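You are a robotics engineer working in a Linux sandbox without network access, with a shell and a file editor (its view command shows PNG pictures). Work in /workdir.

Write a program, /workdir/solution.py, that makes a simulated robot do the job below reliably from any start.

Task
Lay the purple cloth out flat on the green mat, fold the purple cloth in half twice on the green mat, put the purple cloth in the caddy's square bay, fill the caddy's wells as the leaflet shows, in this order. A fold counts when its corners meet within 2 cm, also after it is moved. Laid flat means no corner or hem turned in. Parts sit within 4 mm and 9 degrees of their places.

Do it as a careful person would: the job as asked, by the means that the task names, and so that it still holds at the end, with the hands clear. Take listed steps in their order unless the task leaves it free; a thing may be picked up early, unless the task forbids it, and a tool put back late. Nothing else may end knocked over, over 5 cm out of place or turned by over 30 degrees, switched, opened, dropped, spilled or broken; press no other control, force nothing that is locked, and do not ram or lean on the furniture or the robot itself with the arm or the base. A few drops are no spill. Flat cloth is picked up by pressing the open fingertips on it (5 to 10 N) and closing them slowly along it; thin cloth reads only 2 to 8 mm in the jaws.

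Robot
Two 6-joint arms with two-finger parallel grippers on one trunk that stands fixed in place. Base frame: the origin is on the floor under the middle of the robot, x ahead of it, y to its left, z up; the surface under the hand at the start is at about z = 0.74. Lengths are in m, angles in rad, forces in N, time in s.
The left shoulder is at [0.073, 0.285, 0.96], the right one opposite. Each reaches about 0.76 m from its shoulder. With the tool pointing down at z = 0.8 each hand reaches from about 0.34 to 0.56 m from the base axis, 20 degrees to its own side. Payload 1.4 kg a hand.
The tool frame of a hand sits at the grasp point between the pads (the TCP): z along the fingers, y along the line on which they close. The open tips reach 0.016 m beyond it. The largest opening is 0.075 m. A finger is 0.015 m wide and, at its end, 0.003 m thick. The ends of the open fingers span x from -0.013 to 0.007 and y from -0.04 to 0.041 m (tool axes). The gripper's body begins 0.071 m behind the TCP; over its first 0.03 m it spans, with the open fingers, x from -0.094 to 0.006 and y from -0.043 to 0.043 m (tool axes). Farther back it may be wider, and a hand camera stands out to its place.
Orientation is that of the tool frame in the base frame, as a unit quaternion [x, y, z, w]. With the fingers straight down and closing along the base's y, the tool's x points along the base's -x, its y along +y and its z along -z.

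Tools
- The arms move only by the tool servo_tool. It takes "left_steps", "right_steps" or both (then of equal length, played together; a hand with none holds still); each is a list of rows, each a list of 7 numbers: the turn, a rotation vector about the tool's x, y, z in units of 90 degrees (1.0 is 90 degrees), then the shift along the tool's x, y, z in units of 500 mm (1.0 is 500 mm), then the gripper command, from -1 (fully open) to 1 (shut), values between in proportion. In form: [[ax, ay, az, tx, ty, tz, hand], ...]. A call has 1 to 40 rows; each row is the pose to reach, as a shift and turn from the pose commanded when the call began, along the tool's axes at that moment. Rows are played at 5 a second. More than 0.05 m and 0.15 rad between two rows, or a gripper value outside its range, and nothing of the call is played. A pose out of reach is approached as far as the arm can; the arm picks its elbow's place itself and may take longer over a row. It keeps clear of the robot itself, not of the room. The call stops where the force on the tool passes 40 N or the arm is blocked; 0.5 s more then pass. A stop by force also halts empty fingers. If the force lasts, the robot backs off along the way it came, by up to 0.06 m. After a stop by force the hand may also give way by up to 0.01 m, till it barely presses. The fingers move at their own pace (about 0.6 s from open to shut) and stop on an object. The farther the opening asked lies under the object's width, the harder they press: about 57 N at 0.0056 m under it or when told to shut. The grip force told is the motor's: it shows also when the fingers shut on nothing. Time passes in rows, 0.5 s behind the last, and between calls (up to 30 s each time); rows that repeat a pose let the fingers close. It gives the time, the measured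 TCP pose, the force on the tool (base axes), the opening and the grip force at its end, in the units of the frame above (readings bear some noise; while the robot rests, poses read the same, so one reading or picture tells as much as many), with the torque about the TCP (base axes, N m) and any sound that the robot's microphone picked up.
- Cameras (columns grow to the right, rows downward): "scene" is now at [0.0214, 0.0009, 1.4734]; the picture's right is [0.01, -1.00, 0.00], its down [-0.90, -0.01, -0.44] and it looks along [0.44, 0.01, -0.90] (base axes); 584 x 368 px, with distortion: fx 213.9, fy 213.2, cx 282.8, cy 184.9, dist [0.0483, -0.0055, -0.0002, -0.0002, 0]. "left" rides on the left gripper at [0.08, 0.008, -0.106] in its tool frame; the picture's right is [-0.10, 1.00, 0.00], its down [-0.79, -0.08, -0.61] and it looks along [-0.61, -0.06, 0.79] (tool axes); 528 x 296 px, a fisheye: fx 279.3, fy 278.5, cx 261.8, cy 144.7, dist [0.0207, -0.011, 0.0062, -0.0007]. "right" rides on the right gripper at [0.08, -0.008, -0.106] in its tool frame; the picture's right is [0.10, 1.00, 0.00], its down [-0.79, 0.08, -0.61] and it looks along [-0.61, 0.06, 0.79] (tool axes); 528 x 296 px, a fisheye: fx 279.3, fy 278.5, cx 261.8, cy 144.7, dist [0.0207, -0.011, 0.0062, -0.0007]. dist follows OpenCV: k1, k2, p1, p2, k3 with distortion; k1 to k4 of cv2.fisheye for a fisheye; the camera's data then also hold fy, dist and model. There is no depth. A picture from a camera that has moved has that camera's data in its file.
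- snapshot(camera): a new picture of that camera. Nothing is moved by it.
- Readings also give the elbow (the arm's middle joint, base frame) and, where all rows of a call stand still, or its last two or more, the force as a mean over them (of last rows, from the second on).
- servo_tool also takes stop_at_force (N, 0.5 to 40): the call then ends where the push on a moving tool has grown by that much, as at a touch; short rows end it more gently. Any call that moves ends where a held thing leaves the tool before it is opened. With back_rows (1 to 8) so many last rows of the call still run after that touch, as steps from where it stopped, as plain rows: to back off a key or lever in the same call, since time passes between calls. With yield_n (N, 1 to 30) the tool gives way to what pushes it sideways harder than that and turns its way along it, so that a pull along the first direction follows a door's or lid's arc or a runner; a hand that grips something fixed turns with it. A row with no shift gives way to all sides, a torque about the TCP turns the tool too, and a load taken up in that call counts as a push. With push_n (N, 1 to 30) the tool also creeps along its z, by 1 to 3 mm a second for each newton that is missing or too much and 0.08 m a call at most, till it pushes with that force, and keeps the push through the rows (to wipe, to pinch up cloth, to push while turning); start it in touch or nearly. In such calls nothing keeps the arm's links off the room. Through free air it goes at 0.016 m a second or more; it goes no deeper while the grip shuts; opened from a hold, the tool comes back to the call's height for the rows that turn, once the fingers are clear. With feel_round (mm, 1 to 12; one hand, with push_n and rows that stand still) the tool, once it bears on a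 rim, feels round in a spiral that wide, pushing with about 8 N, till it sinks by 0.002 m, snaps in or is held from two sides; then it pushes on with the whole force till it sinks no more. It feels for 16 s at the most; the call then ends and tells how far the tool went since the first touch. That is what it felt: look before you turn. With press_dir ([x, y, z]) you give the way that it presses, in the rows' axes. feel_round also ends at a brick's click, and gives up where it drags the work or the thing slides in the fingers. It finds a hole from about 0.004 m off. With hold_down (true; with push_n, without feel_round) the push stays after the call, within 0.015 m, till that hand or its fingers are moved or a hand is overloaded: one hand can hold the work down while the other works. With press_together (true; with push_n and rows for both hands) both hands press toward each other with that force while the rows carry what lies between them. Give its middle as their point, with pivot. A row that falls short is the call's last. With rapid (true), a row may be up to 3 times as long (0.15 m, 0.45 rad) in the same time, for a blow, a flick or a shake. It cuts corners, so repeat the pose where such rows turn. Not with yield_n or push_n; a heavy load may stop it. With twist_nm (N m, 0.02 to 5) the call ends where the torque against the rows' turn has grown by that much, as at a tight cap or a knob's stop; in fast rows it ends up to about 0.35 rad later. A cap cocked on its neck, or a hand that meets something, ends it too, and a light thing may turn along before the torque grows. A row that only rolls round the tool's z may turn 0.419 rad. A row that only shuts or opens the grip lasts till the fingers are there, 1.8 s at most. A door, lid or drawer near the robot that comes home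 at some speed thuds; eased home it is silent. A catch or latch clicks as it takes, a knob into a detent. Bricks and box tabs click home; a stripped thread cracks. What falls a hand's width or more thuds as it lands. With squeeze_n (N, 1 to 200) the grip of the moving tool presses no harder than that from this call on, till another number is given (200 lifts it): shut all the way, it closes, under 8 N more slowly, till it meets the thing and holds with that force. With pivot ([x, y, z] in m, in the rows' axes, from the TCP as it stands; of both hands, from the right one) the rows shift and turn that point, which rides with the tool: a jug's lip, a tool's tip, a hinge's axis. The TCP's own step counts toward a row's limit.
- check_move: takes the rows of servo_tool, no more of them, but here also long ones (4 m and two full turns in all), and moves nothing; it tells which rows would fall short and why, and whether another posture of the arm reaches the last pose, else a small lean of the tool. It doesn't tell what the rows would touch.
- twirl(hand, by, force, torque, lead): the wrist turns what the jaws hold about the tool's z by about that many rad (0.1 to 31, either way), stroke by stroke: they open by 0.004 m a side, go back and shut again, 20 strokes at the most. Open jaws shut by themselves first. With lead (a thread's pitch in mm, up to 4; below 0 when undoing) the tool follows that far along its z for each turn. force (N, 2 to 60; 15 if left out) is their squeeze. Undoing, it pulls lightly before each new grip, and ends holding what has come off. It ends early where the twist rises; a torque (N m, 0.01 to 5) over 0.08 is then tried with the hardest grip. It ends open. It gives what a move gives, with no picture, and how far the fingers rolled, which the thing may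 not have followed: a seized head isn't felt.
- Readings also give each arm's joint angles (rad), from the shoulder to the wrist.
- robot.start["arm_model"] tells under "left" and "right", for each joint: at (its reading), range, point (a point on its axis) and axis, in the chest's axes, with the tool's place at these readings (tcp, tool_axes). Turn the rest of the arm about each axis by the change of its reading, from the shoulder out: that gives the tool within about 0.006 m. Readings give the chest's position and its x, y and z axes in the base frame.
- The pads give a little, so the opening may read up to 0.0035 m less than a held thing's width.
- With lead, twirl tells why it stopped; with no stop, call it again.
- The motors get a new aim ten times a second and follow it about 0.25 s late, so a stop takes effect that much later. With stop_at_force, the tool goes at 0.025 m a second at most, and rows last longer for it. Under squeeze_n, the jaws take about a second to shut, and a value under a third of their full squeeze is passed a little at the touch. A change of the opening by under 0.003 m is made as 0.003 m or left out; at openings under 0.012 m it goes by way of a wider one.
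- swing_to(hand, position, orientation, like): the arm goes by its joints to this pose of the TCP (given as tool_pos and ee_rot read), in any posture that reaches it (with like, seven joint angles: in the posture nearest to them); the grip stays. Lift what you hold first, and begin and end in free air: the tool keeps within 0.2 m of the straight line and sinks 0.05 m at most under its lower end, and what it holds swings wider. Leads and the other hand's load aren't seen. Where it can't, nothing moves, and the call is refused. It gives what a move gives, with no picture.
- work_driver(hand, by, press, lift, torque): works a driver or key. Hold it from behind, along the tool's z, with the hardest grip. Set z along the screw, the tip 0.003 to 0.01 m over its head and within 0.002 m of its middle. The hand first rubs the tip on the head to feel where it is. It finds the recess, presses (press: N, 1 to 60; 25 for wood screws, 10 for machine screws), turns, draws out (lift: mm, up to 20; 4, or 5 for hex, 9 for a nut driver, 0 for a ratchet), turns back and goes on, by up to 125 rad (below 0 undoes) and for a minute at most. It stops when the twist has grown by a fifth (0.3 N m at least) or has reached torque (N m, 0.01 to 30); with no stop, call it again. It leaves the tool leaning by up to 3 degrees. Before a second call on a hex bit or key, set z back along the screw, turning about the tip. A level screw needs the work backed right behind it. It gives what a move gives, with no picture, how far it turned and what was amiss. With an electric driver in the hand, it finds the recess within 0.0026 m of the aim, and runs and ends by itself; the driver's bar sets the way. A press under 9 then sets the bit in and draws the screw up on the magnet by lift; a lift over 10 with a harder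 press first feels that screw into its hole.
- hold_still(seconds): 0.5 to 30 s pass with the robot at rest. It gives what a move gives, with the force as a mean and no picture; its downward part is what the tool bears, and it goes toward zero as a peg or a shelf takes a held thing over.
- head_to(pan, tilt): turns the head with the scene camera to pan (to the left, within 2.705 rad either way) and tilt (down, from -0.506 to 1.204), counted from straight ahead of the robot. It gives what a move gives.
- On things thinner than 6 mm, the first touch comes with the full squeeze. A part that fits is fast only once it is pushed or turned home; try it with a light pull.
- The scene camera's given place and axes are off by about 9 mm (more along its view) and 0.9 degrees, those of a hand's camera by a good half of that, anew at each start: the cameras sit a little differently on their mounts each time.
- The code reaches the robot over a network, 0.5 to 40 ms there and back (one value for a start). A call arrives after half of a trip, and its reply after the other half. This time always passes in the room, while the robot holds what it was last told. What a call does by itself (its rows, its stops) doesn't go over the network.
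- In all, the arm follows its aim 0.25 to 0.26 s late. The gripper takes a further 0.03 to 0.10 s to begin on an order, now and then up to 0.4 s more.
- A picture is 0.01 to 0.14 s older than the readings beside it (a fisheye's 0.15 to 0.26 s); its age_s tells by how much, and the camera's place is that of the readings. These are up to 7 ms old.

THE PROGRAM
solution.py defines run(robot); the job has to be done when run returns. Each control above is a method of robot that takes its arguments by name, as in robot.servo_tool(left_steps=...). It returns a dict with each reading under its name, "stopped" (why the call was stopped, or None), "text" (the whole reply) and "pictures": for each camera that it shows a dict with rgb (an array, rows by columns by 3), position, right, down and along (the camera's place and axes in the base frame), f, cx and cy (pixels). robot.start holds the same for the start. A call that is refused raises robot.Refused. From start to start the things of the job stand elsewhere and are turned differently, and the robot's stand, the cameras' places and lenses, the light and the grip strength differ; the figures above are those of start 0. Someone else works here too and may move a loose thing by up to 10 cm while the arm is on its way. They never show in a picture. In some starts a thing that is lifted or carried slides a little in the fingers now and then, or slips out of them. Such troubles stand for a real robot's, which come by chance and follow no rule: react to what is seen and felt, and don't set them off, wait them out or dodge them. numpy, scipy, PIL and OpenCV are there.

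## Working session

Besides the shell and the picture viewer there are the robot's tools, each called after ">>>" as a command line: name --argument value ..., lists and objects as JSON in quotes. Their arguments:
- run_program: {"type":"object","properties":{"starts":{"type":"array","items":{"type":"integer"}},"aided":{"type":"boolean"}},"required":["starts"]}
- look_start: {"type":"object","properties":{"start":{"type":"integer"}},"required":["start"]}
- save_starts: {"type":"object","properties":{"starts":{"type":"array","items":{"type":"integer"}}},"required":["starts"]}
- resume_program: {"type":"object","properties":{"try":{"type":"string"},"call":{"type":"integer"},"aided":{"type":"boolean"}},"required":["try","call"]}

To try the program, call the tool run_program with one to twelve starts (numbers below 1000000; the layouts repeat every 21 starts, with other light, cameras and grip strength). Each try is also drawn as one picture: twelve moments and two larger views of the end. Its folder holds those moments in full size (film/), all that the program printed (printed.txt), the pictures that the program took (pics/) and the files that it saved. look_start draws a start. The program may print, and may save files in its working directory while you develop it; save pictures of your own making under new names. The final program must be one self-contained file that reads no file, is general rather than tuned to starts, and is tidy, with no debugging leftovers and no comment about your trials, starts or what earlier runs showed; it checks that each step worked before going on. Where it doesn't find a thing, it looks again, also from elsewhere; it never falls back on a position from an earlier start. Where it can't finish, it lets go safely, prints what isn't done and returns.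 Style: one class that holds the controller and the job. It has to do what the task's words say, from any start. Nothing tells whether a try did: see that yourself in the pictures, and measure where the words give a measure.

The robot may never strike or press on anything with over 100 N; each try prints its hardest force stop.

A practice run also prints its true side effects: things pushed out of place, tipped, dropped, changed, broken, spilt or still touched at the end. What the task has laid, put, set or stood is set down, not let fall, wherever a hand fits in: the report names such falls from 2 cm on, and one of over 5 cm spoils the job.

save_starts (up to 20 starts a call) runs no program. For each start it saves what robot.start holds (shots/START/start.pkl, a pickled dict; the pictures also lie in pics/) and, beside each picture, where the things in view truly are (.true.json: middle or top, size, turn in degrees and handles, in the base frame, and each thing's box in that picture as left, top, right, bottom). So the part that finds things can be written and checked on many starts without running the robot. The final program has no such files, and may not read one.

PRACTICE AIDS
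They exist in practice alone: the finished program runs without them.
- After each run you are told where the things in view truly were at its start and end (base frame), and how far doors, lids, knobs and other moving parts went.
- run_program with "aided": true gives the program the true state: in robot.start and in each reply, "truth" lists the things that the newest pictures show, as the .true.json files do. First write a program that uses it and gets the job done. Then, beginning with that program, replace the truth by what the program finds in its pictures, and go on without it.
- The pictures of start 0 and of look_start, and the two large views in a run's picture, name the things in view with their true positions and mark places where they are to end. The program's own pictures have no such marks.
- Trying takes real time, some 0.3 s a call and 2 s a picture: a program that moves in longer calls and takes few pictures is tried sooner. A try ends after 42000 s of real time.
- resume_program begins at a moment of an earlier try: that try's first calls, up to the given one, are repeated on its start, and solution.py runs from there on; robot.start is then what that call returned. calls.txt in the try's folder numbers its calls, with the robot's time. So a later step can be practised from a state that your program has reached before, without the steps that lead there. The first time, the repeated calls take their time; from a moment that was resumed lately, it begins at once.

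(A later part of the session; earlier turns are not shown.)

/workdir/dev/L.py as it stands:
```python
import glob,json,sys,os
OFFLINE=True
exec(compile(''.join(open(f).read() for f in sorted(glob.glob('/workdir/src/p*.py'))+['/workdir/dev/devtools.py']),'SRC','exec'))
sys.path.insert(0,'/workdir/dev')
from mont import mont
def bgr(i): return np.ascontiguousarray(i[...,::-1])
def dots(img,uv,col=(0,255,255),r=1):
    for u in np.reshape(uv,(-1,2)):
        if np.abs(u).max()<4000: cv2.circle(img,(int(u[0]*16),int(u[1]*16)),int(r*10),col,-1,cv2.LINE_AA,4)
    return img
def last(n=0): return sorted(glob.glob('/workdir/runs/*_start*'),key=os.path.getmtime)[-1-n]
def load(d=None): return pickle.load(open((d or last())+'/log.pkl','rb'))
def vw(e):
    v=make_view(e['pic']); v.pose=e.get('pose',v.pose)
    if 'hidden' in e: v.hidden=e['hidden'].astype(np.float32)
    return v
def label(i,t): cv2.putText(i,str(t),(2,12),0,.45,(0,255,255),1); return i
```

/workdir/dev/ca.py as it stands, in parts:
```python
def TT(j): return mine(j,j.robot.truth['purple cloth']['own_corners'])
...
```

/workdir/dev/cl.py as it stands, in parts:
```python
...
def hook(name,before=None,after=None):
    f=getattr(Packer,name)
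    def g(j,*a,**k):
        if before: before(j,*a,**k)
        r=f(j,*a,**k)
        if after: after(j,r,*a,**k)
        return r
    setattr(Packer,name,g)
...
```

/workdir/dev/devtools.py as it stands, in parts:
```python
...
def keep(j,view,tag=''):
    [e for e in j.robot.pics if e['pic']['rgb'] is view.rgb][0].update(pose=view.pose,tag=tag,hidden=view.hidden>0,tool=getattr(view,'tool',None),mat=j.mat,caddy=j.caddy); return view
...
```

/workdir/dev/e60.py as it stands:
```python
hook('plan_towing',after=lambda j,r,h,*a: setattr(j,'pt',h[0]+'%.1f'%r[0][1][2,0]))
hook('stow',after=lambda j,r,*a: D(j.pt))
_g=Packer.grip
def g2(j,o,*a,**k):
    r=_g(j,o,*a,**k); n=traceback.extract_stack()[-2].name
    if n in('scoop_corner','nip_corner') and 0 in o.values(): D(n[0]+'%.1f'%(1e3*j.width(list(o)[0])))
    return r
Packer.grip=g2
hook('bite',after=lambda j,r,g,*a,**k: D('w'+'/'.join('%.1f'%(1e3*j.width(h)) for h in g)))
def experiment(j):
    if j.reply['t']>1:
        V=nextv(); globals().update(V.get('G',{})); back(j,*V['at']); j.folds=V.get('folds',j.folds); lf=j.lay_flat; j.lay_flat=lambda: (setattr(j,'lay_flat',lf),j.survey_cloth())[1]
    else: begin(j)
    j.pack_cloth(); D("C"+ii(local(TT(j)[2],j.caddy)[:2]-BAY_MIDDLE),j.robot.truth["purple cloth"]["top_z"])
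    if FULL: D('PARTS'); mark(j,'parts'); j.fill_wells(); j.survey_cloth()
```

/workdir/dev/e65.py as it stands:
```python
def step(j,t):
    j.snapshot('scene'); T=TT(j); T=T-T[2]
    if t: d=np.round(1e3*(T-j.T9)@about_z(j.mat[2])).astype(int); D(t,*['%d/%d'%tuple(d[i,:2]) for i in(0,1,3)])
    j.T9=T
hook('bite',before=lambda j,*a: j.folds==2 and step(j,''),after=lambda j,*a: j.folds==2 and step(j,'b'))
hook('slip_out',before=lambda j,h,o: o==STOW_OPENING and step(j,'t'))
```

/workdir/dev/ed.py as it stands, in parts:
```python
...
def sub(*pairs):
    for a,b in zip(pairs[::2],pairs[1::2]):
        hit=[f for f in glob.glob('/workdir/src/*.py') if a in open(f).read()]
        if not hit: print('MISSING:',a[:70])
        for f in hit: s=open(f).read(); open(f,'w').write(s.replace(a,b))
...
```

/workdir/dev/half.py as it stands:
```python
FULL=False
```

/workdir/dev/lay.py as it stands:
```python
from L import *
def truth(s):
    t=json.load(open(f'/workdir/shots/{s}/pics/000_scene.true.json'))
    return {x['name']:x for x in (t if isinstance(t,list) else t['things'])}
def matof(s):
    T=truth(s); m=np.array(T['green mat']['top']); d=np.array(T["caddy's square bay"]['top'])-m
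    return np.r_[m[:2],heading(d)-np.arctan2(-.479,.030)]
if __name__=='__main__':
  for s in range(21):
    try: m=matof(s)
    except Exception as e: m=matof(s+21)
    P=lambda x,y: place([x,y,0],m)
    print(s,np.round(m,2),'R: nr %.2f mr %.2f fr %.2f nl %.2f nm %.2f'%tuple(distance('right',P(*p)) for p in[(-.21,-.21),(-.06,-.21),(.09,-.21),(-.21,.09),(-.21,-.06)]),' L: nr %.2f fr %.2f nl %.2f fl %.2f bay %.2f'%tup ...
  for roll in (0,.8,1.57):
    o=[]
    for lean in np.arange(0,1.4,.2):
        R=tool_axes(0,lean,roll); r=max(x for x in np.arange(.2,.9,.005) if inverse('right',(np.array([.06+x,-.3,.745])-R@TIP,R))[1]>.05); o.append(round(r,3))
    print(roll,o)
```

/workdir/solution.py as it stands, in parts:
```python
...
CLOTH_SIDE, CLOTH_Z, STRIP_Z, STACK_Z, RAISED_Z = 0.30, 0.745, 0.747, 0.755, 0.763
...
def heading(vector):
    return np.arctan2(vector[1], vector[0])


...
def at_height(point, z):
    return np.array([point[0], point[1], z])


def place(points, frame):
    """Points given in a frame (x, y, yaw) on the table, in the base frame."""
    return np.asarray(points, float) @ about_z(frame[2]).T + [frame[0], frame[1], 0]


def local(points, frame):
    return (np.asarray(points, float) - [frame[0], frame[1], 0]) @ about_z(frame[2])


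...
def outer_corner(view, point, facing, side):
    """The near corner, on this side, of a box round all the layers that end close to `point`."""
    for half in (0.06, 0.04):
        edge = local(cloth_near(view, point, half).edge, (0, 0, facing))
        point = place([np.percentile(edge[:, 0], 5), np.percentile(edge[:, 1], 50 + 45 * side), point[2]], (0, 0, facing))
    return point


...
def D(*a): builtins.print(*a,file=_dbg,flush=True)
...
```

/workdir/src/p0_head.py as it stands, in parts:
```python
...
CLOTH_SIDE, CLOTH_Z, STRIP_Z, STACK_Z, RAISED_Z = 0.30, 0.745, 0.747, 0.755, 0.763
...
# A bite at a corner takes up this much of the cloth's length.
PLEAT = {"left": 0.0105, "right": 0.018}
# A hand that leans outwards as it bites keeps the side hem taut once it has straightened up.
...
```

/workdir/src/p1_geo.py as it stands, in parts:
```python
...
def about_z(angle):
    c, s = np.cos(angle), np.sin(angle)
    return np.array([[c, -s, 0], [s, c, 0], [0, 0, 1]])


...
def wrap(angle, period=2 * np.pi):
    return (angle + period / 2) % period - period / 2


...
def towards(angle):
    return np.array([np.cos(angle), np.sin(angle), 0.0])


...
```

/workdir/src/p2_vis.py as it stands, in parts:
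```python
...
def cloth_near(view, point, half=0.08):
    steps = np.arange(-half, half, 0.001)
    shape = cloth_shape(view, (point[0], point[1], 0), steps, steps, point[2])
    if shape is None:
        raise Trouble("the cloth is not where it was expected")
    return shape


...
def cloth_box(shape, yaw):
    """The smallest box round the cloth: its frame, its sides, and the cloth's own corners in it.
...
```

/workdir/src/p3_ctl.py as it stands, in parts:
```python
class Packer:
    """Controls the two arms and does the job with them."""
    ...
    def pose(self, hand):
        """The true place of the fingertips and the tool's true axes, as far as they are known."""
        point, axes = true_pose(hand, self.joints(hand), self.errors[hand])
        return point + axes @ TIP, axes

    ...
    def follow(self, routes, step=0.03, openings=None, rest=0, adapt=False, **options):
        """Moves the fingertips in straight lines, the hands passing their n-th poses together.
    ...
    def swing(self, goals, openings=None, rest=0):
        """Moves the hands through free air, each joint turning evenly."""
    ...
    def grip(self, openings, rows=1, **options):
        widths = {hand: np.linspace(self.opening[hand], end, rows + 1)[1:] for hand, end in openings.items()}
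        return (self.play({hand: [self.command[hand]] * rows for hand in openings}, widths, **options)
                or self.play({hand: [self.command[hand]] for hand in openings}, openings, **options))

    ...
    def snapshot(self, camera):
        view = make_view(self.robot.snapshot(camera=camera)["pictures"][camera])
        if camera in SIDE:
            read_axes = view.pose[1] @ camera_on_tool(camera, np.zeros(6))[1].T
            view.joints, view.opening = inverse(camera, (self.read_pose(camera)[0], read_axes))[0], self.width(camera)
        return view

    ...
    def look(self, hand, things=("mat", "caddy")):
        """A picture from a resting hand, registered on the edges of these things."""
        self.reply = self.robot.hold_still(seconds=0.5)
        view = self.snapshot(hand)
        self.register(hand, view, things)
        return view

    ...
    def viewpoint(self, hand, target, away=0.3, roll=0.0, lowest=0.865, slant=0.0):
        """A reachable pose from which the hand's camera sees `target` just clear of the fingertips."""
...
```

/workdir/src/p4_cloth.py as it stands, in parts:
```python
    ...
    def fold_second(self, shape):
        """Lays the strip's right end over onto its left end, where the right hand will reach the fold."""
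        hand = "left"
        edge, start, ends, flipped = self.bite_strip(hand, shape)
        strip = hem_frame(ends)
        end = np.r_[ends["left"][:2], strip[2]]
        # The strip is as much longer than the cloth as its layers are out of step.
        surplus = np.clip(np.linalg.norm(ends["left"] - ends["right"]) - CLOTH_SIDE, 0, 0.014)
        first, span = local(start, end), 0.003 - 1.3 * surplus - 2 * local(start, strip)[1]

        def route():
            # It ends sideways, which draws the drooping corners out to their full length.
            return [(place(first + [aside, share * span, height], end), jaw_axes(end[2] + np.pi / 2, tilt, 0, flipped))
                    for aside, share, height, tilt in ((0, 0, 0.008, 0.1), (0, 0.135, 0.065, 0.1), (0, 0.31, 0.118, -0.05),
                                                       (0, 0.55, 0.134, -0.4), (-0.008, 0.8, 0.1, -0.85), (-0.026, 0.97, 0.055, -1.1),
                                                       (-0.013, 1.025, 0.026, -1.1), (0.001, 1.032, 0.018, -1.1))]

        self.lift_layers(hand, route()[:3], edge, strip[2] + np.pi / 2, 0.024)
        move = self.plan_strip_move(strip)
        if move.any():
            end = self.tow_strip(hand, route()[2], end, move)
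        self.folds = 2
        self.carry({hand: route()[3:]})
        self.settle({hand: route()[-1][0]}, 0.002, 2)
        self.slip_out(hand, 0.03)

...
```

```bash
cd /workdir && python3 - <<'E'
import sys; sys.path.insert(0,'dev')
from ed import *
sub("0.003 - 1.3 * surplus","0.0075 - 1.3 * surplus")
E
./mk.sh dev/cl.py dev/pa.py dev/ca.py dev/half.py dev/e60.py dev/e65.py dev/e82.py; cd dev; cat t88.py; python3 t88.py '211_*' XUm01 4 3
```

```text
NO ATTR pt 2191
NO ATTR pt 2227
from lay import *
from mont import *
import sys
ims=[]
for d in sorted(sum([glob.glob('/workdir/runs/'+p) for p in sys.argv[1].split(',')],[])):
    s=int(d.split('start')[1])%21
    try: tm=matof(s)
    except Exception: tm=matof(s+21)
    for e in load(d):
        if e.get('tag','').startswith(tuple(sys.argv[2].split(','))):
            v=vw(e); T=place(local([x for x in e['truth'] if x['name']=='purple cloth'][0]['own_corners'],tm),e['mat']); P=project(v,T); c=P.mean(0); k=2.2; H=72
            A=np.array([[k,0,k*(H-c[0])],[0,k,k*(H-c[1])]]); im=cv2.warpAffine(np.clip(v.rgb[...,::-1]*1.5,0,255).astype(np.uint8),A,(int(2*H*k),)*2,flags=cv2.INTER_CUBIC)
            for n,p in zip('ABCD',P): q=(A@[*p,1]).astype(int); cv2.circle(im,tuple(q),1,(0,255,255),-1); cv2.putText(im,n,tuple(q+[3,0]),0,.3,(0,255,255))
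            cv2.putText(im,d.split('start')[1]+' '+e['tag'],(2,10),0,.35,(0,255,255)); ims.append(im)
mont(ims,int(sys.argv[3]),'/workdir/view/a.png',float(sys.argv[4]))
```

View /workdir/view/a.png

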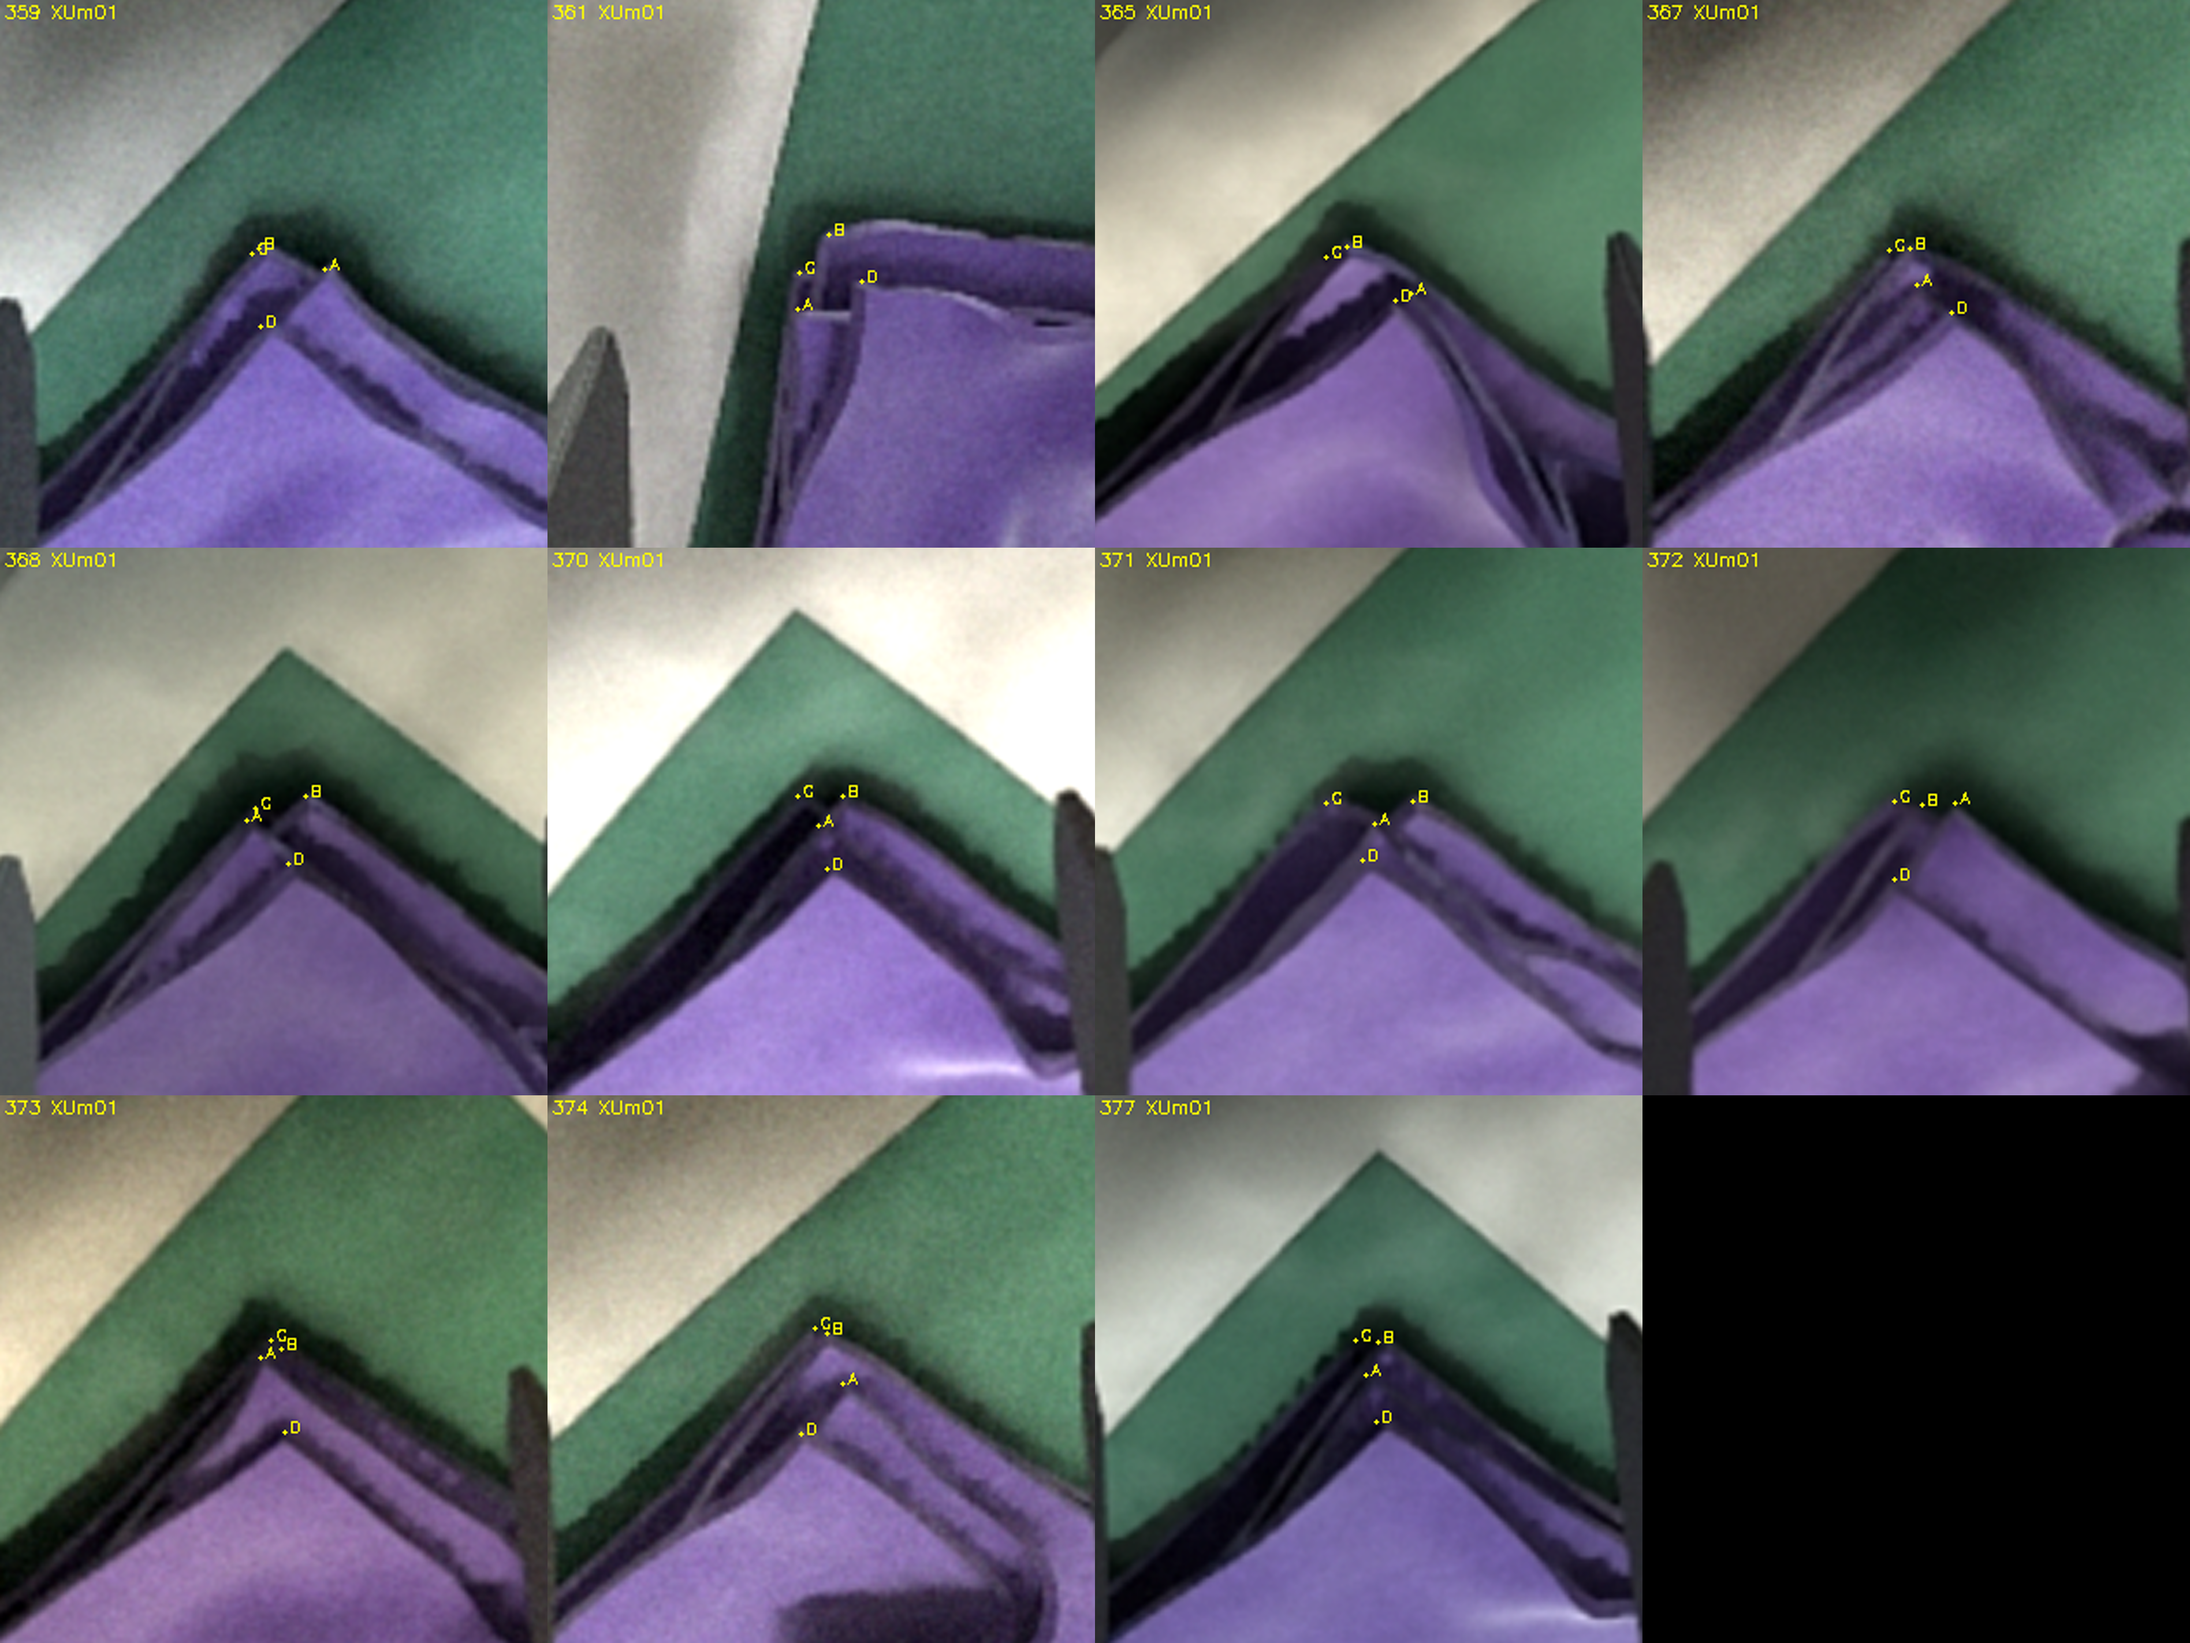

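```bash
cd /workdir/dev && cat > t107.py <<'E'
from lay import *
import re,pickle,os
from scipy.optimize import minimize
np.set_printoptions(precision=1,suppress=True,linewidth=200)
# run: (span const incl. share, slope, shift, pleatR, pleatL, aside)
PAR={208:(3.2,0,12,18,10.5,1),210:(0,0,9,14,10.5,1),211:(3,1.3,10.5,18,10.5,1)}
exec(open('par.txt').read())
C=pickle.load(open('t107.pkl','rb')) if os.path.exists('t107.pkl') else {}
for r in PAR:
  for d in sorted(glob.glob('/workdir/runs/%s_*'%r)):
    if d in C: continue
    t=open(d+'/dbg.txt').read(); s=int(d.split('start')[1])%21
    m=re.findall(r'^@\d+ A(\S+)/(\S+) B(\S+)/(\S+) D(\S+)/(\S+) M(\d+)',t,re.M)
    if len(m)<2: continue
    try: tm=matof(s)
    except Exception: tm=matof(s+21)
    E=[e for e in load(d) if e.get('tag','').startswith('bite_strip')][-3:]; c=[x for x in E[0]['truth'] if x['name']=='purple cloth'][0]; T=place(local(c['own_corners'],tm),E[0]['mat']); f=heading(T[2]-T[3])-np.pi/2
    l=outer_corner(vw(E[0]),at_height(T[1],STRIP_Z),f,1); rr=outer_corner(vw(E[1]),at_height(T[3],STRIP_Z),f,-1)
    C[d]=[r,s,1e3*np.linalg.norm(l-rr),*map(float,m[0][:6]),*map(float,m[-1][:6])]
pickle.dump(C,open('t107.pkl','wb'))
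R=np.array([v for v in C.values() if v[0] in PAR]); sur=np.clip(R[:,2]-300,0,14); P=np.array([PAR[int(r)] for r in R[:,0]])
def M(P):
    P=np.concatenate([P,0*P[...,:1,:]],-2); return np.linalg.norm(P[...,:,None,:]-P[...,None,:,:],axis=-1).max((-1,-2))
def both(p):
    dl=(p[0]-p[1]*sur)-(P[:,0]-P[:,1]*sur); ds=p[2]-P[:,2]; ax=P[:,3]-p[3]; bx=P[:,4]-p[4]; a=p[5]-P[:,5]
    X=np.stack([ax+a,dl-ds,bx,ds,a,dl],1).reshape(-1,3,2); return M(R[:,3:9].reshape(-1,3,2)+X),M(R[:,9:15].reshape(-1,3,2)+X)
def f(p,soft=2): return (1/(1+np.exp((20-np.maximum(*both(p)))/soft))).mean()
now=PAR[max(PAR)]
for p in now,minimize(f,now).x:
    builtins.print(np.array(p),'%.2f %.2f'%(f(p),f(p,.05)),len(R),'mat',np.sort(both(p)[0])[-8:],'bay',np.sort(both(p)[1])[-8:])
E
echo > par.txt; python3 t107.py; grep -n "PLEAT = " ../runs/2{08,10,11}_*/solution.py 2>/dev/null | awk -F: '{print $1,$3,$4,$5}' | sed 's/_start[0-9]*//' | sort -u; ls ../runs/211_start359 | head
```

```text
[ 3.   1.3 10.5 18.  10.5  1. ] 0.25 0.15 35 mat [15.7 16.1 16.4 16.4 16.6 18.  18.6 19.7] bay [19.6 19.8 19.8 21.2 23.1 26.  28.1 28.5]
[-0.7  0.3 10.7 17.  13.8  0.4] 0.18 0.12 35 mat [16.  16.  16.  16.7 17.5 17.9 18.4 20. ] bay [16.6 16.8 18.2 19.2 20.  21.1 25.3 25.5]
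../runs/208/solution.py PLEAT = {"left"  0.0105, "right"  0.018}
../runs/210/solution.py PLEAT = {"left"  0.0105, "right"  0.019}
../runs/211/solution.py PLEAT = {"left"  0.0105, "right"  0.018}
calls.txt
dbg.txt
film
film.png
lag.npy
log.pkl
pics
printed.txt
solution.py
state_101.pkl
```

```bash
cd /workdir/dev && sed -i 's/210:(0,0,9,14/210:(0,0,9,19/; s/ax=P\[:,3\]-p\[3\]; bx=P\[:,4\]-p\[4\]/ax=p[3]-P[:,3]; bx=p[4]-P[:,4]/' t107.py && python3 t107.py; for r in 208 210 211; do grep -n "span = \|, span\|1\.03\|1\.04, \|STOW_ASIDE =" ../runs/$r/solution.py | cut -c1-170; done
```

```text
[ 3.   1.3 10.5 18.  10.5  1. ] 0.24 0.17 35 mat [15.7 16.1 16.4 16.4 16.6 18.  19.7 20.3] bay [18.8 19.8 19.8 21.2 23.1 24.6 28.1 28.5]
[-0.9  0.3 10.8 18.6  7.3 -0. ] 0.18 0.11 35 mat [15.7 16.  16.8 16.9 17.6 17.8 18.5 19.1] bay [16.2 16.5 18.4 19.4 20.4 21.1 24.1 25.6]grep: ../runs/208/solution.py: No such file or directory
grep: ../runs/210/solution.py: No such file or directory
grep: ../runs/211/solution.py: No such file or directory
```

```bash
cd /workdir/dev && cat > t108.py <<'E'
from lay import *
import re
np.set_printoptions(precision=2,suppress=True,linewidth=200)
R=[]
for d in sorted(sum([glob.glob('/workdir/runs/'+p) for p in sys.argv[1].split(',')],[])):
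    s=int(d.split('start')[1])%21
    try: tm=matof(s)
    except Exception: tm=matof(s+21)
    E=[e for e in load(d) if e.get('tag','').startswith('stow')]
    if not E: continue
    e=E[0]; c=[x for x in e['truth'] if x['name']=='purple cloth'][0]; T=place(local(c['own_corners'],tm),e['mat'])
    sh=cloth_near(vw(e),at_height(T.mean(0)+about_z(e['mat'][2])@[.075,-.075,0],STACK_Z),.15); fr,size,seen=cloth_box(sh,e['mat'][2])
    fr=np.r_[T[2,:2],heading(seen[3]-seen[0])]; L=1e3*local(T,fr); ed=1e3*local(sh.edge,fr)
    y=[np.median(ed[(abs(ed[:,0]-x)<10)&(ed[:,1]<-100),1]) for x in(20,75,130)]
    R.append([s,int(d[14:17]),-y[0],-y[1],-y[2],L[3,1],L[0,1],L[1,1],L[3,1]-2*y[0],L[0,1]+L[1,1]-2*y[0],1e3*(c['top_z']-.741),1e3*(T[3,2]-.741),100*wrap(fr[2]-e['mat'][2])])
R=np.array(R); R=R[np.argsort(R[:,5])]; builtins.print('L run crease(3) Dy Ay By outer inner top Dz yaw'); builtins.print(np.round(R).astype(int)); builtins.print(R.std(0)); builtins.print(np.corrcoef(R.T)[5])
E
python3 t108.py '208_*,210_*,211_*'
```

```text
L run crease(3) Dy Ay By outer inner top Dz yaw
[[ 17 211 151 153 149 -10   0   5 291 306  46  25  18]
 [ 17 210 152 157 144  -7   7   1 296 312  39  24  28]
 [ 15 211 149 153 147  -7  10   5 291 313  62  22  17]
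 [ 16 211 153 157 129  -7   2   3 299 312  38  22  17]
 [  2 210 149 157 128  -5  10   2 293 310  36  22  19]
 [  7 210 152 156 126  -5   6   4 298 314  40  21  18]
 [  2 211 149 151 140  -4  12   7 294 316  38  21  17]
 [ 20 210 152 154 150  -3   6   6 300 315  36  24  13]
 [ 20 211 148 153 147  -3   1   6 293 302  38  23  13]
 [  1 211 149 151 128  -2   7   5 296 310  38  22  11]
 [ 13 211 145 150 147   0   2   8 289 300  37  22  11]
 [ 15 210 149 153 146   0   8   3 299 309  37  21  18]
 [  1 208 145 147 142   0  12   4 291 306  40  24   8]
 [ 14 211 146 152 140   0   6  11 292 309  41  23  20]
 [ 18 208 147 147 144   1  12   7 294 313  42  21  11]
 [  3 210 144 148 144   2   8   5 289 301  42  20  19]
 [ 11 211 143 150 142   3   3  13 290 303  41  23  14]
 [  9 210 141 145 136   5  17   6 287 305  39  24 -18]
 [ 10 211 143 148 141   6   4   8 292 298  36  25  18]
 [  4 211 143 148 124   6  -1  12 292 297  44  22  23]
 [  4 208 145 149 142   6  12   8 296 309  36  22  20]
 [ 16 210 143 147 141   7  10   8 293 305  42  22  13]
 [  8 211 142 145 143   7   7   8 292 300  47  20  16]
 [  6 208 139 142 132  10  18   4 289 301  35  22   9]
 [ 19 210 142 148 146  11   8   9 295 300  42  22  -1]
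 [ 13 208 137 139 141  13  13   8 287 296  37  21  12]
 [  5 210 141 144 142  13  14  10 295 305  35  19  16]
 [  0 208 138 142 139  14  16  10 290 301  36  20   9]
 [ 12 208 138 142 137  15  14  14 292 304  40  20  11]
 [ 11 208 140 144 138  16  17  12 296 310  37  23  16]
 [ 20 208 138 140 137  16  11  14 291 300  54  17  16]
 [ 10 208 142 146 132  16  14  10 300 308  44  23  23]
 [ 14 210 141 144 134  16  15  12 299 310  45  19  21]
 [  8 210 139 143 126  21  16  12 300 307  34  20  21]
 [  8 208 136 137 134  24  17  13 296 301  34  22  15]
 [ 14 208 136 138 134  25  17  15 297 305  46  20  23]]
[6.   1.25 4.86 5.43 7.   9.36 5.35 3.65 3.67 5.33 5.59 1.74 7.63]
[-0.08 -0.61 -0.93 -0.9  -0.3   1.    0.69  0.79  0.1  -0.45 -0.09 -0.48 -0.01]
```

```bash
cd /workdir && python3 - <<'E'
import sys; sys.path.insert(0,'dev')
from ed import *
sub("0.0075 - 1.3 * surplus","0.003 - 0.8 * surplus",'PLEAT = {"left": 0.0105, "right": 0.018}','PLEAT = {"left": 0.009, "right": 0.0185}')
E
cat dev/e75.py; cat > dev/e85.py <<'E'
def rel(j,t,pic=False):
    if pic:
        try: keep(j,j.look('right'),'XR'+t)
        except Trouble: pass
    else: j.snapshot('scene'); j.robot.pics.pop()
    T=TT(j); f=np.r_[j.pose('left')[0][:2] if t in 'bp' else j.t85,j.f85]; j.t85=f[:2]; L=np.round(1e3*local(T,f)).astype(int)
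    D('F'+t,*['%d/%d/%d'%(*L[i,:2],L[i,2]-741) for i in (0,3)])
hook('bite',after=lambda j,r,g,c,*a: j.folds==1 and (setattr(j,'f85',c-np.pi/2),rel(j,'b')))
_so=Packer.slip_out
def so(j,h,o):
    if h!='left' or o!=.03: return _so(j,h,o)
    ok=True
    try: j.swing({'right':j.viewpoint('right',at_height(j.pose(h)[0]-.04*towards(j.f85)-.05*towards(j.f85+np.pi/2),.76),.27,0,.85,1.0)})
    except Trouble: ok=False
    rel(j,'p',ok); keep(j,j.snapshot('left') and j.look('left'),'XLp'); j.grip({h:o},3); rel(j,'o'); keep(j,j.look('left'),'XLo'); tip,axes=j.pose(h); j.follow({h:[(tip-.04*axes[:,2],axes)]},.015,adapt=True); rel(j,'w',ok); keep(j,j.look('left'),'XLw')
Packer.slip_out=so
E
./mk.sh dev/cl.py dev/pa.py dev/ca.py dev/half.py dev/e60.py dev/e65.py dev/e85.py; echo "PAR[212]=(3,.8,10.5,18.5,9,1)" > dev/par.txt
```

```text
TR=[]; SPLIT=('fold_second',)
def trace(j,tag,cam='scene'):
    v=j.snapshot(cam); j.robot.pics.pop(); c=j.robot.truth['purple cloth']
    TR.append(dict(tag=tag,T=TT(j),q={h:j.pose(h) for h in SIDE},w={h:j.width(h) for h in SIDE},F={h:j.reply[h+'_force'] for h in SIDE},top=c['top_z'],mat=j.mat,caddy=j.caddy,im=v.rgb,cam=cam,mount=j.mount.get(cam)))
    pickle.dump(TR,open('trace.pkl','wb'))
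def _st(): return [f.name for f in traceback.extract_stack() if f.name not in('g','g2','<lambda>','_st','cy2','gr2','se2')]
_cy=Packer.carry
def cy2(j,routes,*a):
    s=_st()[-1]
    if s not in('fold_second','tow_strip','stow','lift_layers'): return _cy(j,routes,*a)
    (h,r),=routes.items()
    if s in SPLIT:
        for i,p in enumerate(r): _cy(j,{h:[p]},*a); trace(j,s[:4]+str(i),h); TR[-1]['goal']=p
    else: _cy(j,routes,*a); trace(j,s[:4],h); TR[-1]['goal']=r[-1]
Packer.carry=cy2
hook('bite',before=lambda j,g,*a: j.folds and trace(j,'pre%d'%j.folds),after=lambda j,r,g,*a: j.folds and (trace(j,'bit%d'%j.folds,list(g)[0]),TR[-1].update(pin=r)))
hook('slip_out',before=lambda j,h,o: trace(j,'set'+_st()[-1][:4],h),after=lambda j,r,h,o: trace(j,'out'+_st()[-1][:4],h))
hook('grip',after=lambda j,r,o,*a,**k: _st()[-1]=='slip_out' and trace(j,'opn'+_st()[-2][:4],list(o)[0]))
hook('survey_cloth',after=lambda j,s: j.folds==2 and trace(j,'sur'))
NO ATTR f85 2216
NO ATTR pt 2191
NO ATTR f85 2223
NO ATTR f85 2223
```

>>> run_program --starts '[393,395,380,379,394,385,386,392,388,382,389,383]' --aided true

```text
start 393: the program ran to its end; ended at 327 s after 201 calls; force stops 0; side effects: none; picture: runs/212_start393/film.png
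truly, at the start (base frame, m): purple cloth middle [0.52, 0.054, 0.749], its own corners [[0.604, -0.013, 0.762], [0.348, 0.118, 0.766], [0.402, 0.103, 0.748], [0.69, 0.069, 0.743]], 43% lying open; green mat top [0.606, 0.336, 0.741], turned -97.0 degrees; caddy's square bay top [0.577, -0.143, 0.745], turned -97.0 degrees; wax tin middle [0.334, -0.17, 0.76], turned -175.0 degrees; chrome paste tin middle [0.393, -0.343, 0.76], turned -31.0 degrees; alloy polish bottle middle [0.401, -0.262, 0.782], turned 119.0 degrees; touch-up paint bottle middle [0.326, -0.303, 0.77], turned -99.0 degrees; visor spray bottle middle [0.313, -0.243, 0.785], turned 140.0 degrees; saddle soap bottle middle [0.358, -0.074, 0.78], turned 42.0 degrees; spoke brush middle [0.417, -0.145, 0.777], turned -44.0 degrees; caddy middle [0.57, -0.203, 0.755], turned -97.0 degrees
truly, at the end (base frame, m):

start 395: the program ran to its end; ended at 322 s after 199 calls; force stops 0; side effects: none; picture: runs/212_start395/film.png
truly, at the start (base frame, m): purple cloth middle [0.489, 0.094, 0.749], its own corners [[0.573, 0.027, 0.762], [0.317, 0.157, 0.766], [0.371, 0.142, 0.748], [0.659, 0.109, 0.743]], 43% lying open; green mat top [0.574, 0.376, 0.741], turned -97.0 degrees; caddy's square bay top [0.547, -0.103, 0.745], turned -97.0 degrees; wax tin middle [0.394, -0.046, 0.76], turned 115.0 degrees; chrome paste tin middle [0.305, -0.214, 0.76], turned 105.0 degrees; alloy polish bottle middle [0.362, -0.145, 0.782], turned 16.0 degrees; touch-up paint bottle middle [0.297, -0.124, 0.77], turned 53.0 degrees; visor spray bottle middle [0.376, -0.301, 0.785], turned -156.0 degrees; saddle soap bottle middle [0.306, -0.041, 0.78], turned -69.0 degrees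; spoke brush middle [0.387, -0.239, 0.777], turned -69.0 degrees; caddy middle [0.54, -0.163, 0.755], turned -97.0 degrees
truly, at the end (base frame, m):

start 380: the program ran to its end; ended at 304 s after 195 calls; force stops 0; side effects: none; picture: runs/212_start380/film.png
truly, at the start (base frame, m): purple cloth middle [0.501, 0.01, 0.749], its own corners [[0.594, -0.045, 0.762], [0.322, 0.05, 0.766], [0.378, 0.042, 0.748], [0.668, 0.048, 0.743]], 43% lying open; green mat top [0.548, 0.301, 0.741], turned -89.0 degrees; caddy's square bay top [0.585, -0.177, 0.745], turned -89.0 degrees; wax tin middle [0.412, -0.128, 0.76], turned -57.0 degrees; chrome paste tin middle [0.372, -0.392, 0.76], turned -126.0 degrees; alloy polish bottle middle [0.427, -0.319, 0.782], turned -61.0 degrees; touch-up paint bottle middle [0.361, -0.295, 0.77], turned 110.0 degrees; visor spray bottle middle [0.364, -0.221, 0.785], turned -42.0 degrees; saddle soap bottle middle [0.31, -0.083, 0.78], turned 64.0 degrees; spoke brush middle [0.422, -0.212, 0.777], turned 42.0 degrees; caddy middle [0.586, -0.238, 0.755], turned -89.0 degrees
truly, at the end (base frame, m):

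start 379: the program ran to its end; ended at 327 s after 216 calls; force stops 0; side effects: none; picture: runs/212_start379/film.png
truly, at the start (base frame, m): purple cloth middle [0.424, -0.208, 0.749], its own corners [[0.522, -0.254, 0.762], [0.242, -0.185, 0.766], [0.299, -0.187, 0.748], [0.587, -0.154, 0.743]], 43% lying open; green mat top [0.443, 0.086, 0.741], turned -84.0 degrees; caddy's square bay top [0.526, -0.386, 0.745], turned -84.0 degrees; wax tin middle [0.265, -0.42, 0.76], turned 27.0 degrees; chrome paste tin middle [0.364, -0.424, 0.76], turned 151.0 degrees; alloy polish bottle middle [0.278, -0.541, 0.782], turned 158.0 degrees; touch-up paint bottle middle [0.348, -0.5, 0.77], turned -160.0 degrees; visor spray bottle middle [0.312, -0.651, 0.785], turned 32.0 degrees; saddle soap bottle middle [0.374, -0.335, 0.78], turned 28.0 degrees; spoke brush middle [0.405, -0.608, 0.777], turned 71.0 degrees; caddy middle [0.532, -0.446, 0.755], turned -84.0 degrees
truly, at the end (base frame, m):

start 394: the program ran to its end; ended at 300 s after 196 calls; force stops 0; side effects: none; picture: runs/212_start394/film.png
truly, at the start (base frame, m): purple cloth middle [0.491, -0.181, 0.749], its own corners [[0.589, -0.226, 0.762], [0.309, -0.16, 0.766], [0.366, -0.162, 0.748], [0.654, -0.126, 0.743]], 43% lying open; green mat top [0.507, 0.113, 0.741], turned -83.0 degrees; caddy's square bay top [0.595, -0.359, 0.745], turned -83.0 degrees; wax tin middle [0.443, -0.525, 0.76], turned 32.0 degrees; chrome paste tin middle [0.366, -0.461, 0.76], turned -83.0 degrees; alloy polish bottle middle [0.317, -0.226, 0.782], turned -176.0 degrees; touch-up paint bottle middle [0.447, -0.423, 0.77], turned -144.0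 degrees; visor spray bottle middle [0.449, -0.604, 0.785], turned -143.0 degrees; saddle soap bottle middle [0.365, -0.397, 0.78], turned 143.0 degrees; spoke brush middle [0.441, -0.335, 0.777], turned 30.0 degrees; caddy middle [0.602, -0.419, 0.755], turned -83.0 degrees
truly, at the end (base frame, m):

start 385: the program ran to its end; ended at 329 s after 217 calls; force stops 0; side effects: none; picture: runs/212_start385/film.png
truly, at the start (base frame, m): purple cloth middle [0.459, 0.081, 0.749], its own corners [[0.562, 0.047, 0.762], [0.276, 0.082, 0.766], [0.332, 0.086, 0.748], [0.614, 0.154, 0.743]], 43% lying open; green mat top [0.442, 0.375, 0.741], turned -77.0 degrees; caddy's square bay top [0.582, -0.084, 0.745], turned -77.0 degrees; wax tin middle [0.43, -0.119, 0.76], turned -78.0 degrees; chrome paste tin middle [0.496, -0.331, 0.76], turned -81.0 degrees; alloy polish bottle middle [0.392, -0.057, 0.782], turned 8.0 degrees; touch-up paint bottle middle [0.318, -0.111, 0.77], turned 51.0 degrees; visor spray bottle middle [0.422, -0.281, 0.785], turned -30.0 degrees; saddle soap bottle middle [0.37, -0.153, 0.78], turned 107.0 degrees; spoke brush middle [0.39, -0.361, 0.777], turned -106.0 degrees
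truly, at the end (base frame, m):

start 386: the program ran to its end; ended at 327 s after 197 calls; force stops 0; side effects: none; picture: runs/212_start386/film.png
truly, at the start (base frame, m): purple cloth middle [0.429, 0.107, 0.749], its own corners [[0.517, 0.046, 0.762], [0.253, 0.159, 0.766], [0.308, 0.148, 0.748], [0.598, 0.133, 0.743]], 43% lying open; green mat top [0.495, 0.394, 0.741], turned -93.0 degrees; caddy's square bay top [0.5, -0.085, 0.745], turned -93.0 degrees; wax tin middle [0.306, -0.125, 0.76], turned 164.0 degrees; chrome paste tin middle [0.352, -0.001, 0.76], turned 111.0 degrees; alloy polish bottle middle [0.244, -0.031, 0.782], turned 36.0 degrees; touch-up paint bottle middle [0.243, -0.194, 0.77], turned -21.0 degrees; visor spray bottle middle [0.348, -0.193, 0.785], turned 21.0 degrees; saddle soap bottle middle [0.261, -0.256, 0.78], turned -136.0 degrees; spoke brush middle [0.338, -0.313, 0.777], turned -81.0 degrees; caddy middle [0.496, -0.146, 0.755], turned -93.0 degrees
truly, at the end (base frame, m):

start 392: the program ran to its end; ended at 308 s after 193 calls; force stops 0; side effects: none; picture: runs/212_start392/film.png
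truly, at the start (base frame, m): purple cloth middle [0.511, 0.047, 0.749], its own corners [[0.604, -0.008, 0.762], [0.332, 0.086, 0.766], [0.388, 0.079, 0.748], [0.678, 0.085, 0.743]], 43% lying open; green mat top [0.557, 0.338, 0.741], turned -89.0 degrees; caddy's square bay top [0.596, -0.14, 0.745], turned -89.0 degrees; wax tin middle [0.418, -0.08, 0.76], turned -17.0 degrees; chrome paste tin middle [0.442, -0.241, 0.76], turned 85.0 degrees; alloy polish bottle middle [0.447, -0.323, 0.782], turned -72.0 degrees; touch-up paint bottle middle [0.341, -0.212, 0.77], turned 87.0 degrees; visor spray bottle middle [0.353, -0.359, 0.785], turned 80.0 degrees; saddle soap bottle middle [0.401, -0.165, 0.78], turned -20.0 degrees; spoke brush middle [0.331, -0.023, 0.777], turned 53.0 degrees; caddy middle [0.597, -0.201, 0.755], turned -89.0 degrees
truly, at the end (base frame, m):

start 388: the program ran to its end; ended at 305 s after 193 calls; force stops 0; side effects: none; picture: runs/212_start388/film.png
truly, at the start (base frame, m): purple cloth middle [0.482, 0.069, 0.749], its own corners [[0.571, 0.008, 0.762], [0.306, 0.12, 0.766], [0.362, 0.109, 0.748], [0.652, 0.096, 0.743]], 43% lying open; green mat top [0.548, 0.356, 0.741], turned -93.0 degrees; caddy's square bay top [0.554, -0.123, 0.745], turned -93.0 degrees; wax tin middle [0.314, -0.125, 0.76], turned -27.0 degrees; chrome paste tin middle [0.35, -0.248, 0.76], turned -39.0 degrees; alloy polish bottle middle [0.312, -0.05, 0.782], turned 32.0 degrees; touch-up paint bottle middle [0.354, -0.328, 0.77], turned 153.0 degrees; visor spray bottle middle [0.404, -0.327, 0.785], turned -62.0 degrees; saddle soap bottle middle [0.417, -0.05, 0.78], turned 150.0 degrees; spoke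 brush middle [0.394, -0.154, 0.777], turned 117.0 degrees; caddy middle [0.551, -0.184, 0.755], turned -93.0 degrees
truly, at the end (base frame, m):

start 382: the program ran to its end; ended at 322 s after 206 calls; force stops 0; side effects: none; picture: runs/212_start382/film.png
truly, at the start (base frame, m): purple cloth middle [0.485, 0.067, 0.749], its own corners [[0.561, -0.01, 0.762], [0.322, 0.151, 0.766], [0.375, 0.129, 0.748], [0.656, 0.061, 0.743]], 43% lying open; green mat top [0.604, 0.336, 0.741], turned -104.0 degrees; caddy's square bay top [0.519, -0.136, 0.745], turned -104.0 degrees; wax tin middle [0.35, -0.135, 0.76], turned 37.0 degrees; chrome paste tin middle [0.296, -0.302, 0.76], turned -45.0 degrees; alloy polish bottle middle [0.336, -0.237, 0.782], turned -118.0 degrees; touch-up paint bottle middle [0.283, -0.121, 0.77], turned 80.0 degrees; visor spray bottle middle [0.225, -0.309, 0.785], turned 80.0 degrees; saddle soap bottle middle [0.289, -0.025, 0.78], turned -131.0 degrees; spoke brush middle [0.202, -0.25, 0.777], turned 137.0 degrees; caddy middle [0.504, -0.195, 0.755], turned -104.0 degrees
truly, at the end (base frame, m):

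start 389: the program ran to its end; ended at 305 s after 199 calls; force stops 0; side effects: none; picture: runs/212_start389/film.png
truly, at the start (base frame, m): purple cloth middle [0.531, -0.209, 0.749], its own corners [[0.628, -0.255, 0.762], [0.349, -0.187, 0.766], [0.405, -0.189, 0.748], [0.693, -0.155, 0.743]], 43% lying open; green mat top [0.549, 0.085, 0.741], turned -83.0 degrees; caddy's square bay top [0.633, -0.387, 0.745], turned -83.0 degrees; wax tin middle [0.412, -0.489, 0.76], turned 68.0 degrees; chrome paste tin middle [0.462, -0.358, 0.76], turned -9.0 degrees; alloy polish bottle middle [0.499, -0.573, 0.782], turned 27.0 degrees; touch-up paint bottle middle [0.444, -0.639, 0.77], turned 32.0 degrees; visor spray bottle middle [0.435, -0.583, 0.785], turned -165.0 degrees; saddle soap bottle middle [0.396, -0.343, 0.78], turned -105.0 degrees; spoke brush middle [0.495, -0.501, 0.777], turned 171.0 degrees
truly, at the end (base frame, m):

start 383: the program ran to its end; ended at 303 s after 192 calls; force stops 0; side effects: none; picture: runs/212_start383/film.png
truly, at the start (base frame, m): purple cloth middle [0.496, 0.03, 0.749], its own corners [[0.598, -0.005, 0.762], [0.313, 0.033, 0.766], [0.369, 0.037, 0.748], [0.652, 0.101, 0.743]], 43% lying open; green mat top [0.483, 0.324, 0.741], turned -77.0 degrees; caddy's square bay top [0.617, -0.136, 0.745], turned -77.0 degrees; wax tin middle [0.435, -0.325, 0.76], turned 78.0 degrees; chrome paste tin middle [0.519, -0.397, 0.76], turned 119.0 degrees; alloy polish bottle middle [0.332, -0.085, 0.782], turned -128.0 degrees; touch-up paint bottle middle [0.457, -0.171, 0.77], turned 120.0 degrees; visor spray bottle middle [0.402, -0.161, 0.785], turned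 -155.0 degrees; saddle soap bottle middle [0.453, -0.089, 0.78], turned -150.0 degrees; spoke brush middle [0.43, -0.229, 0.777], turned -91.0 degrees
truly, at the end (base frame, m):
```

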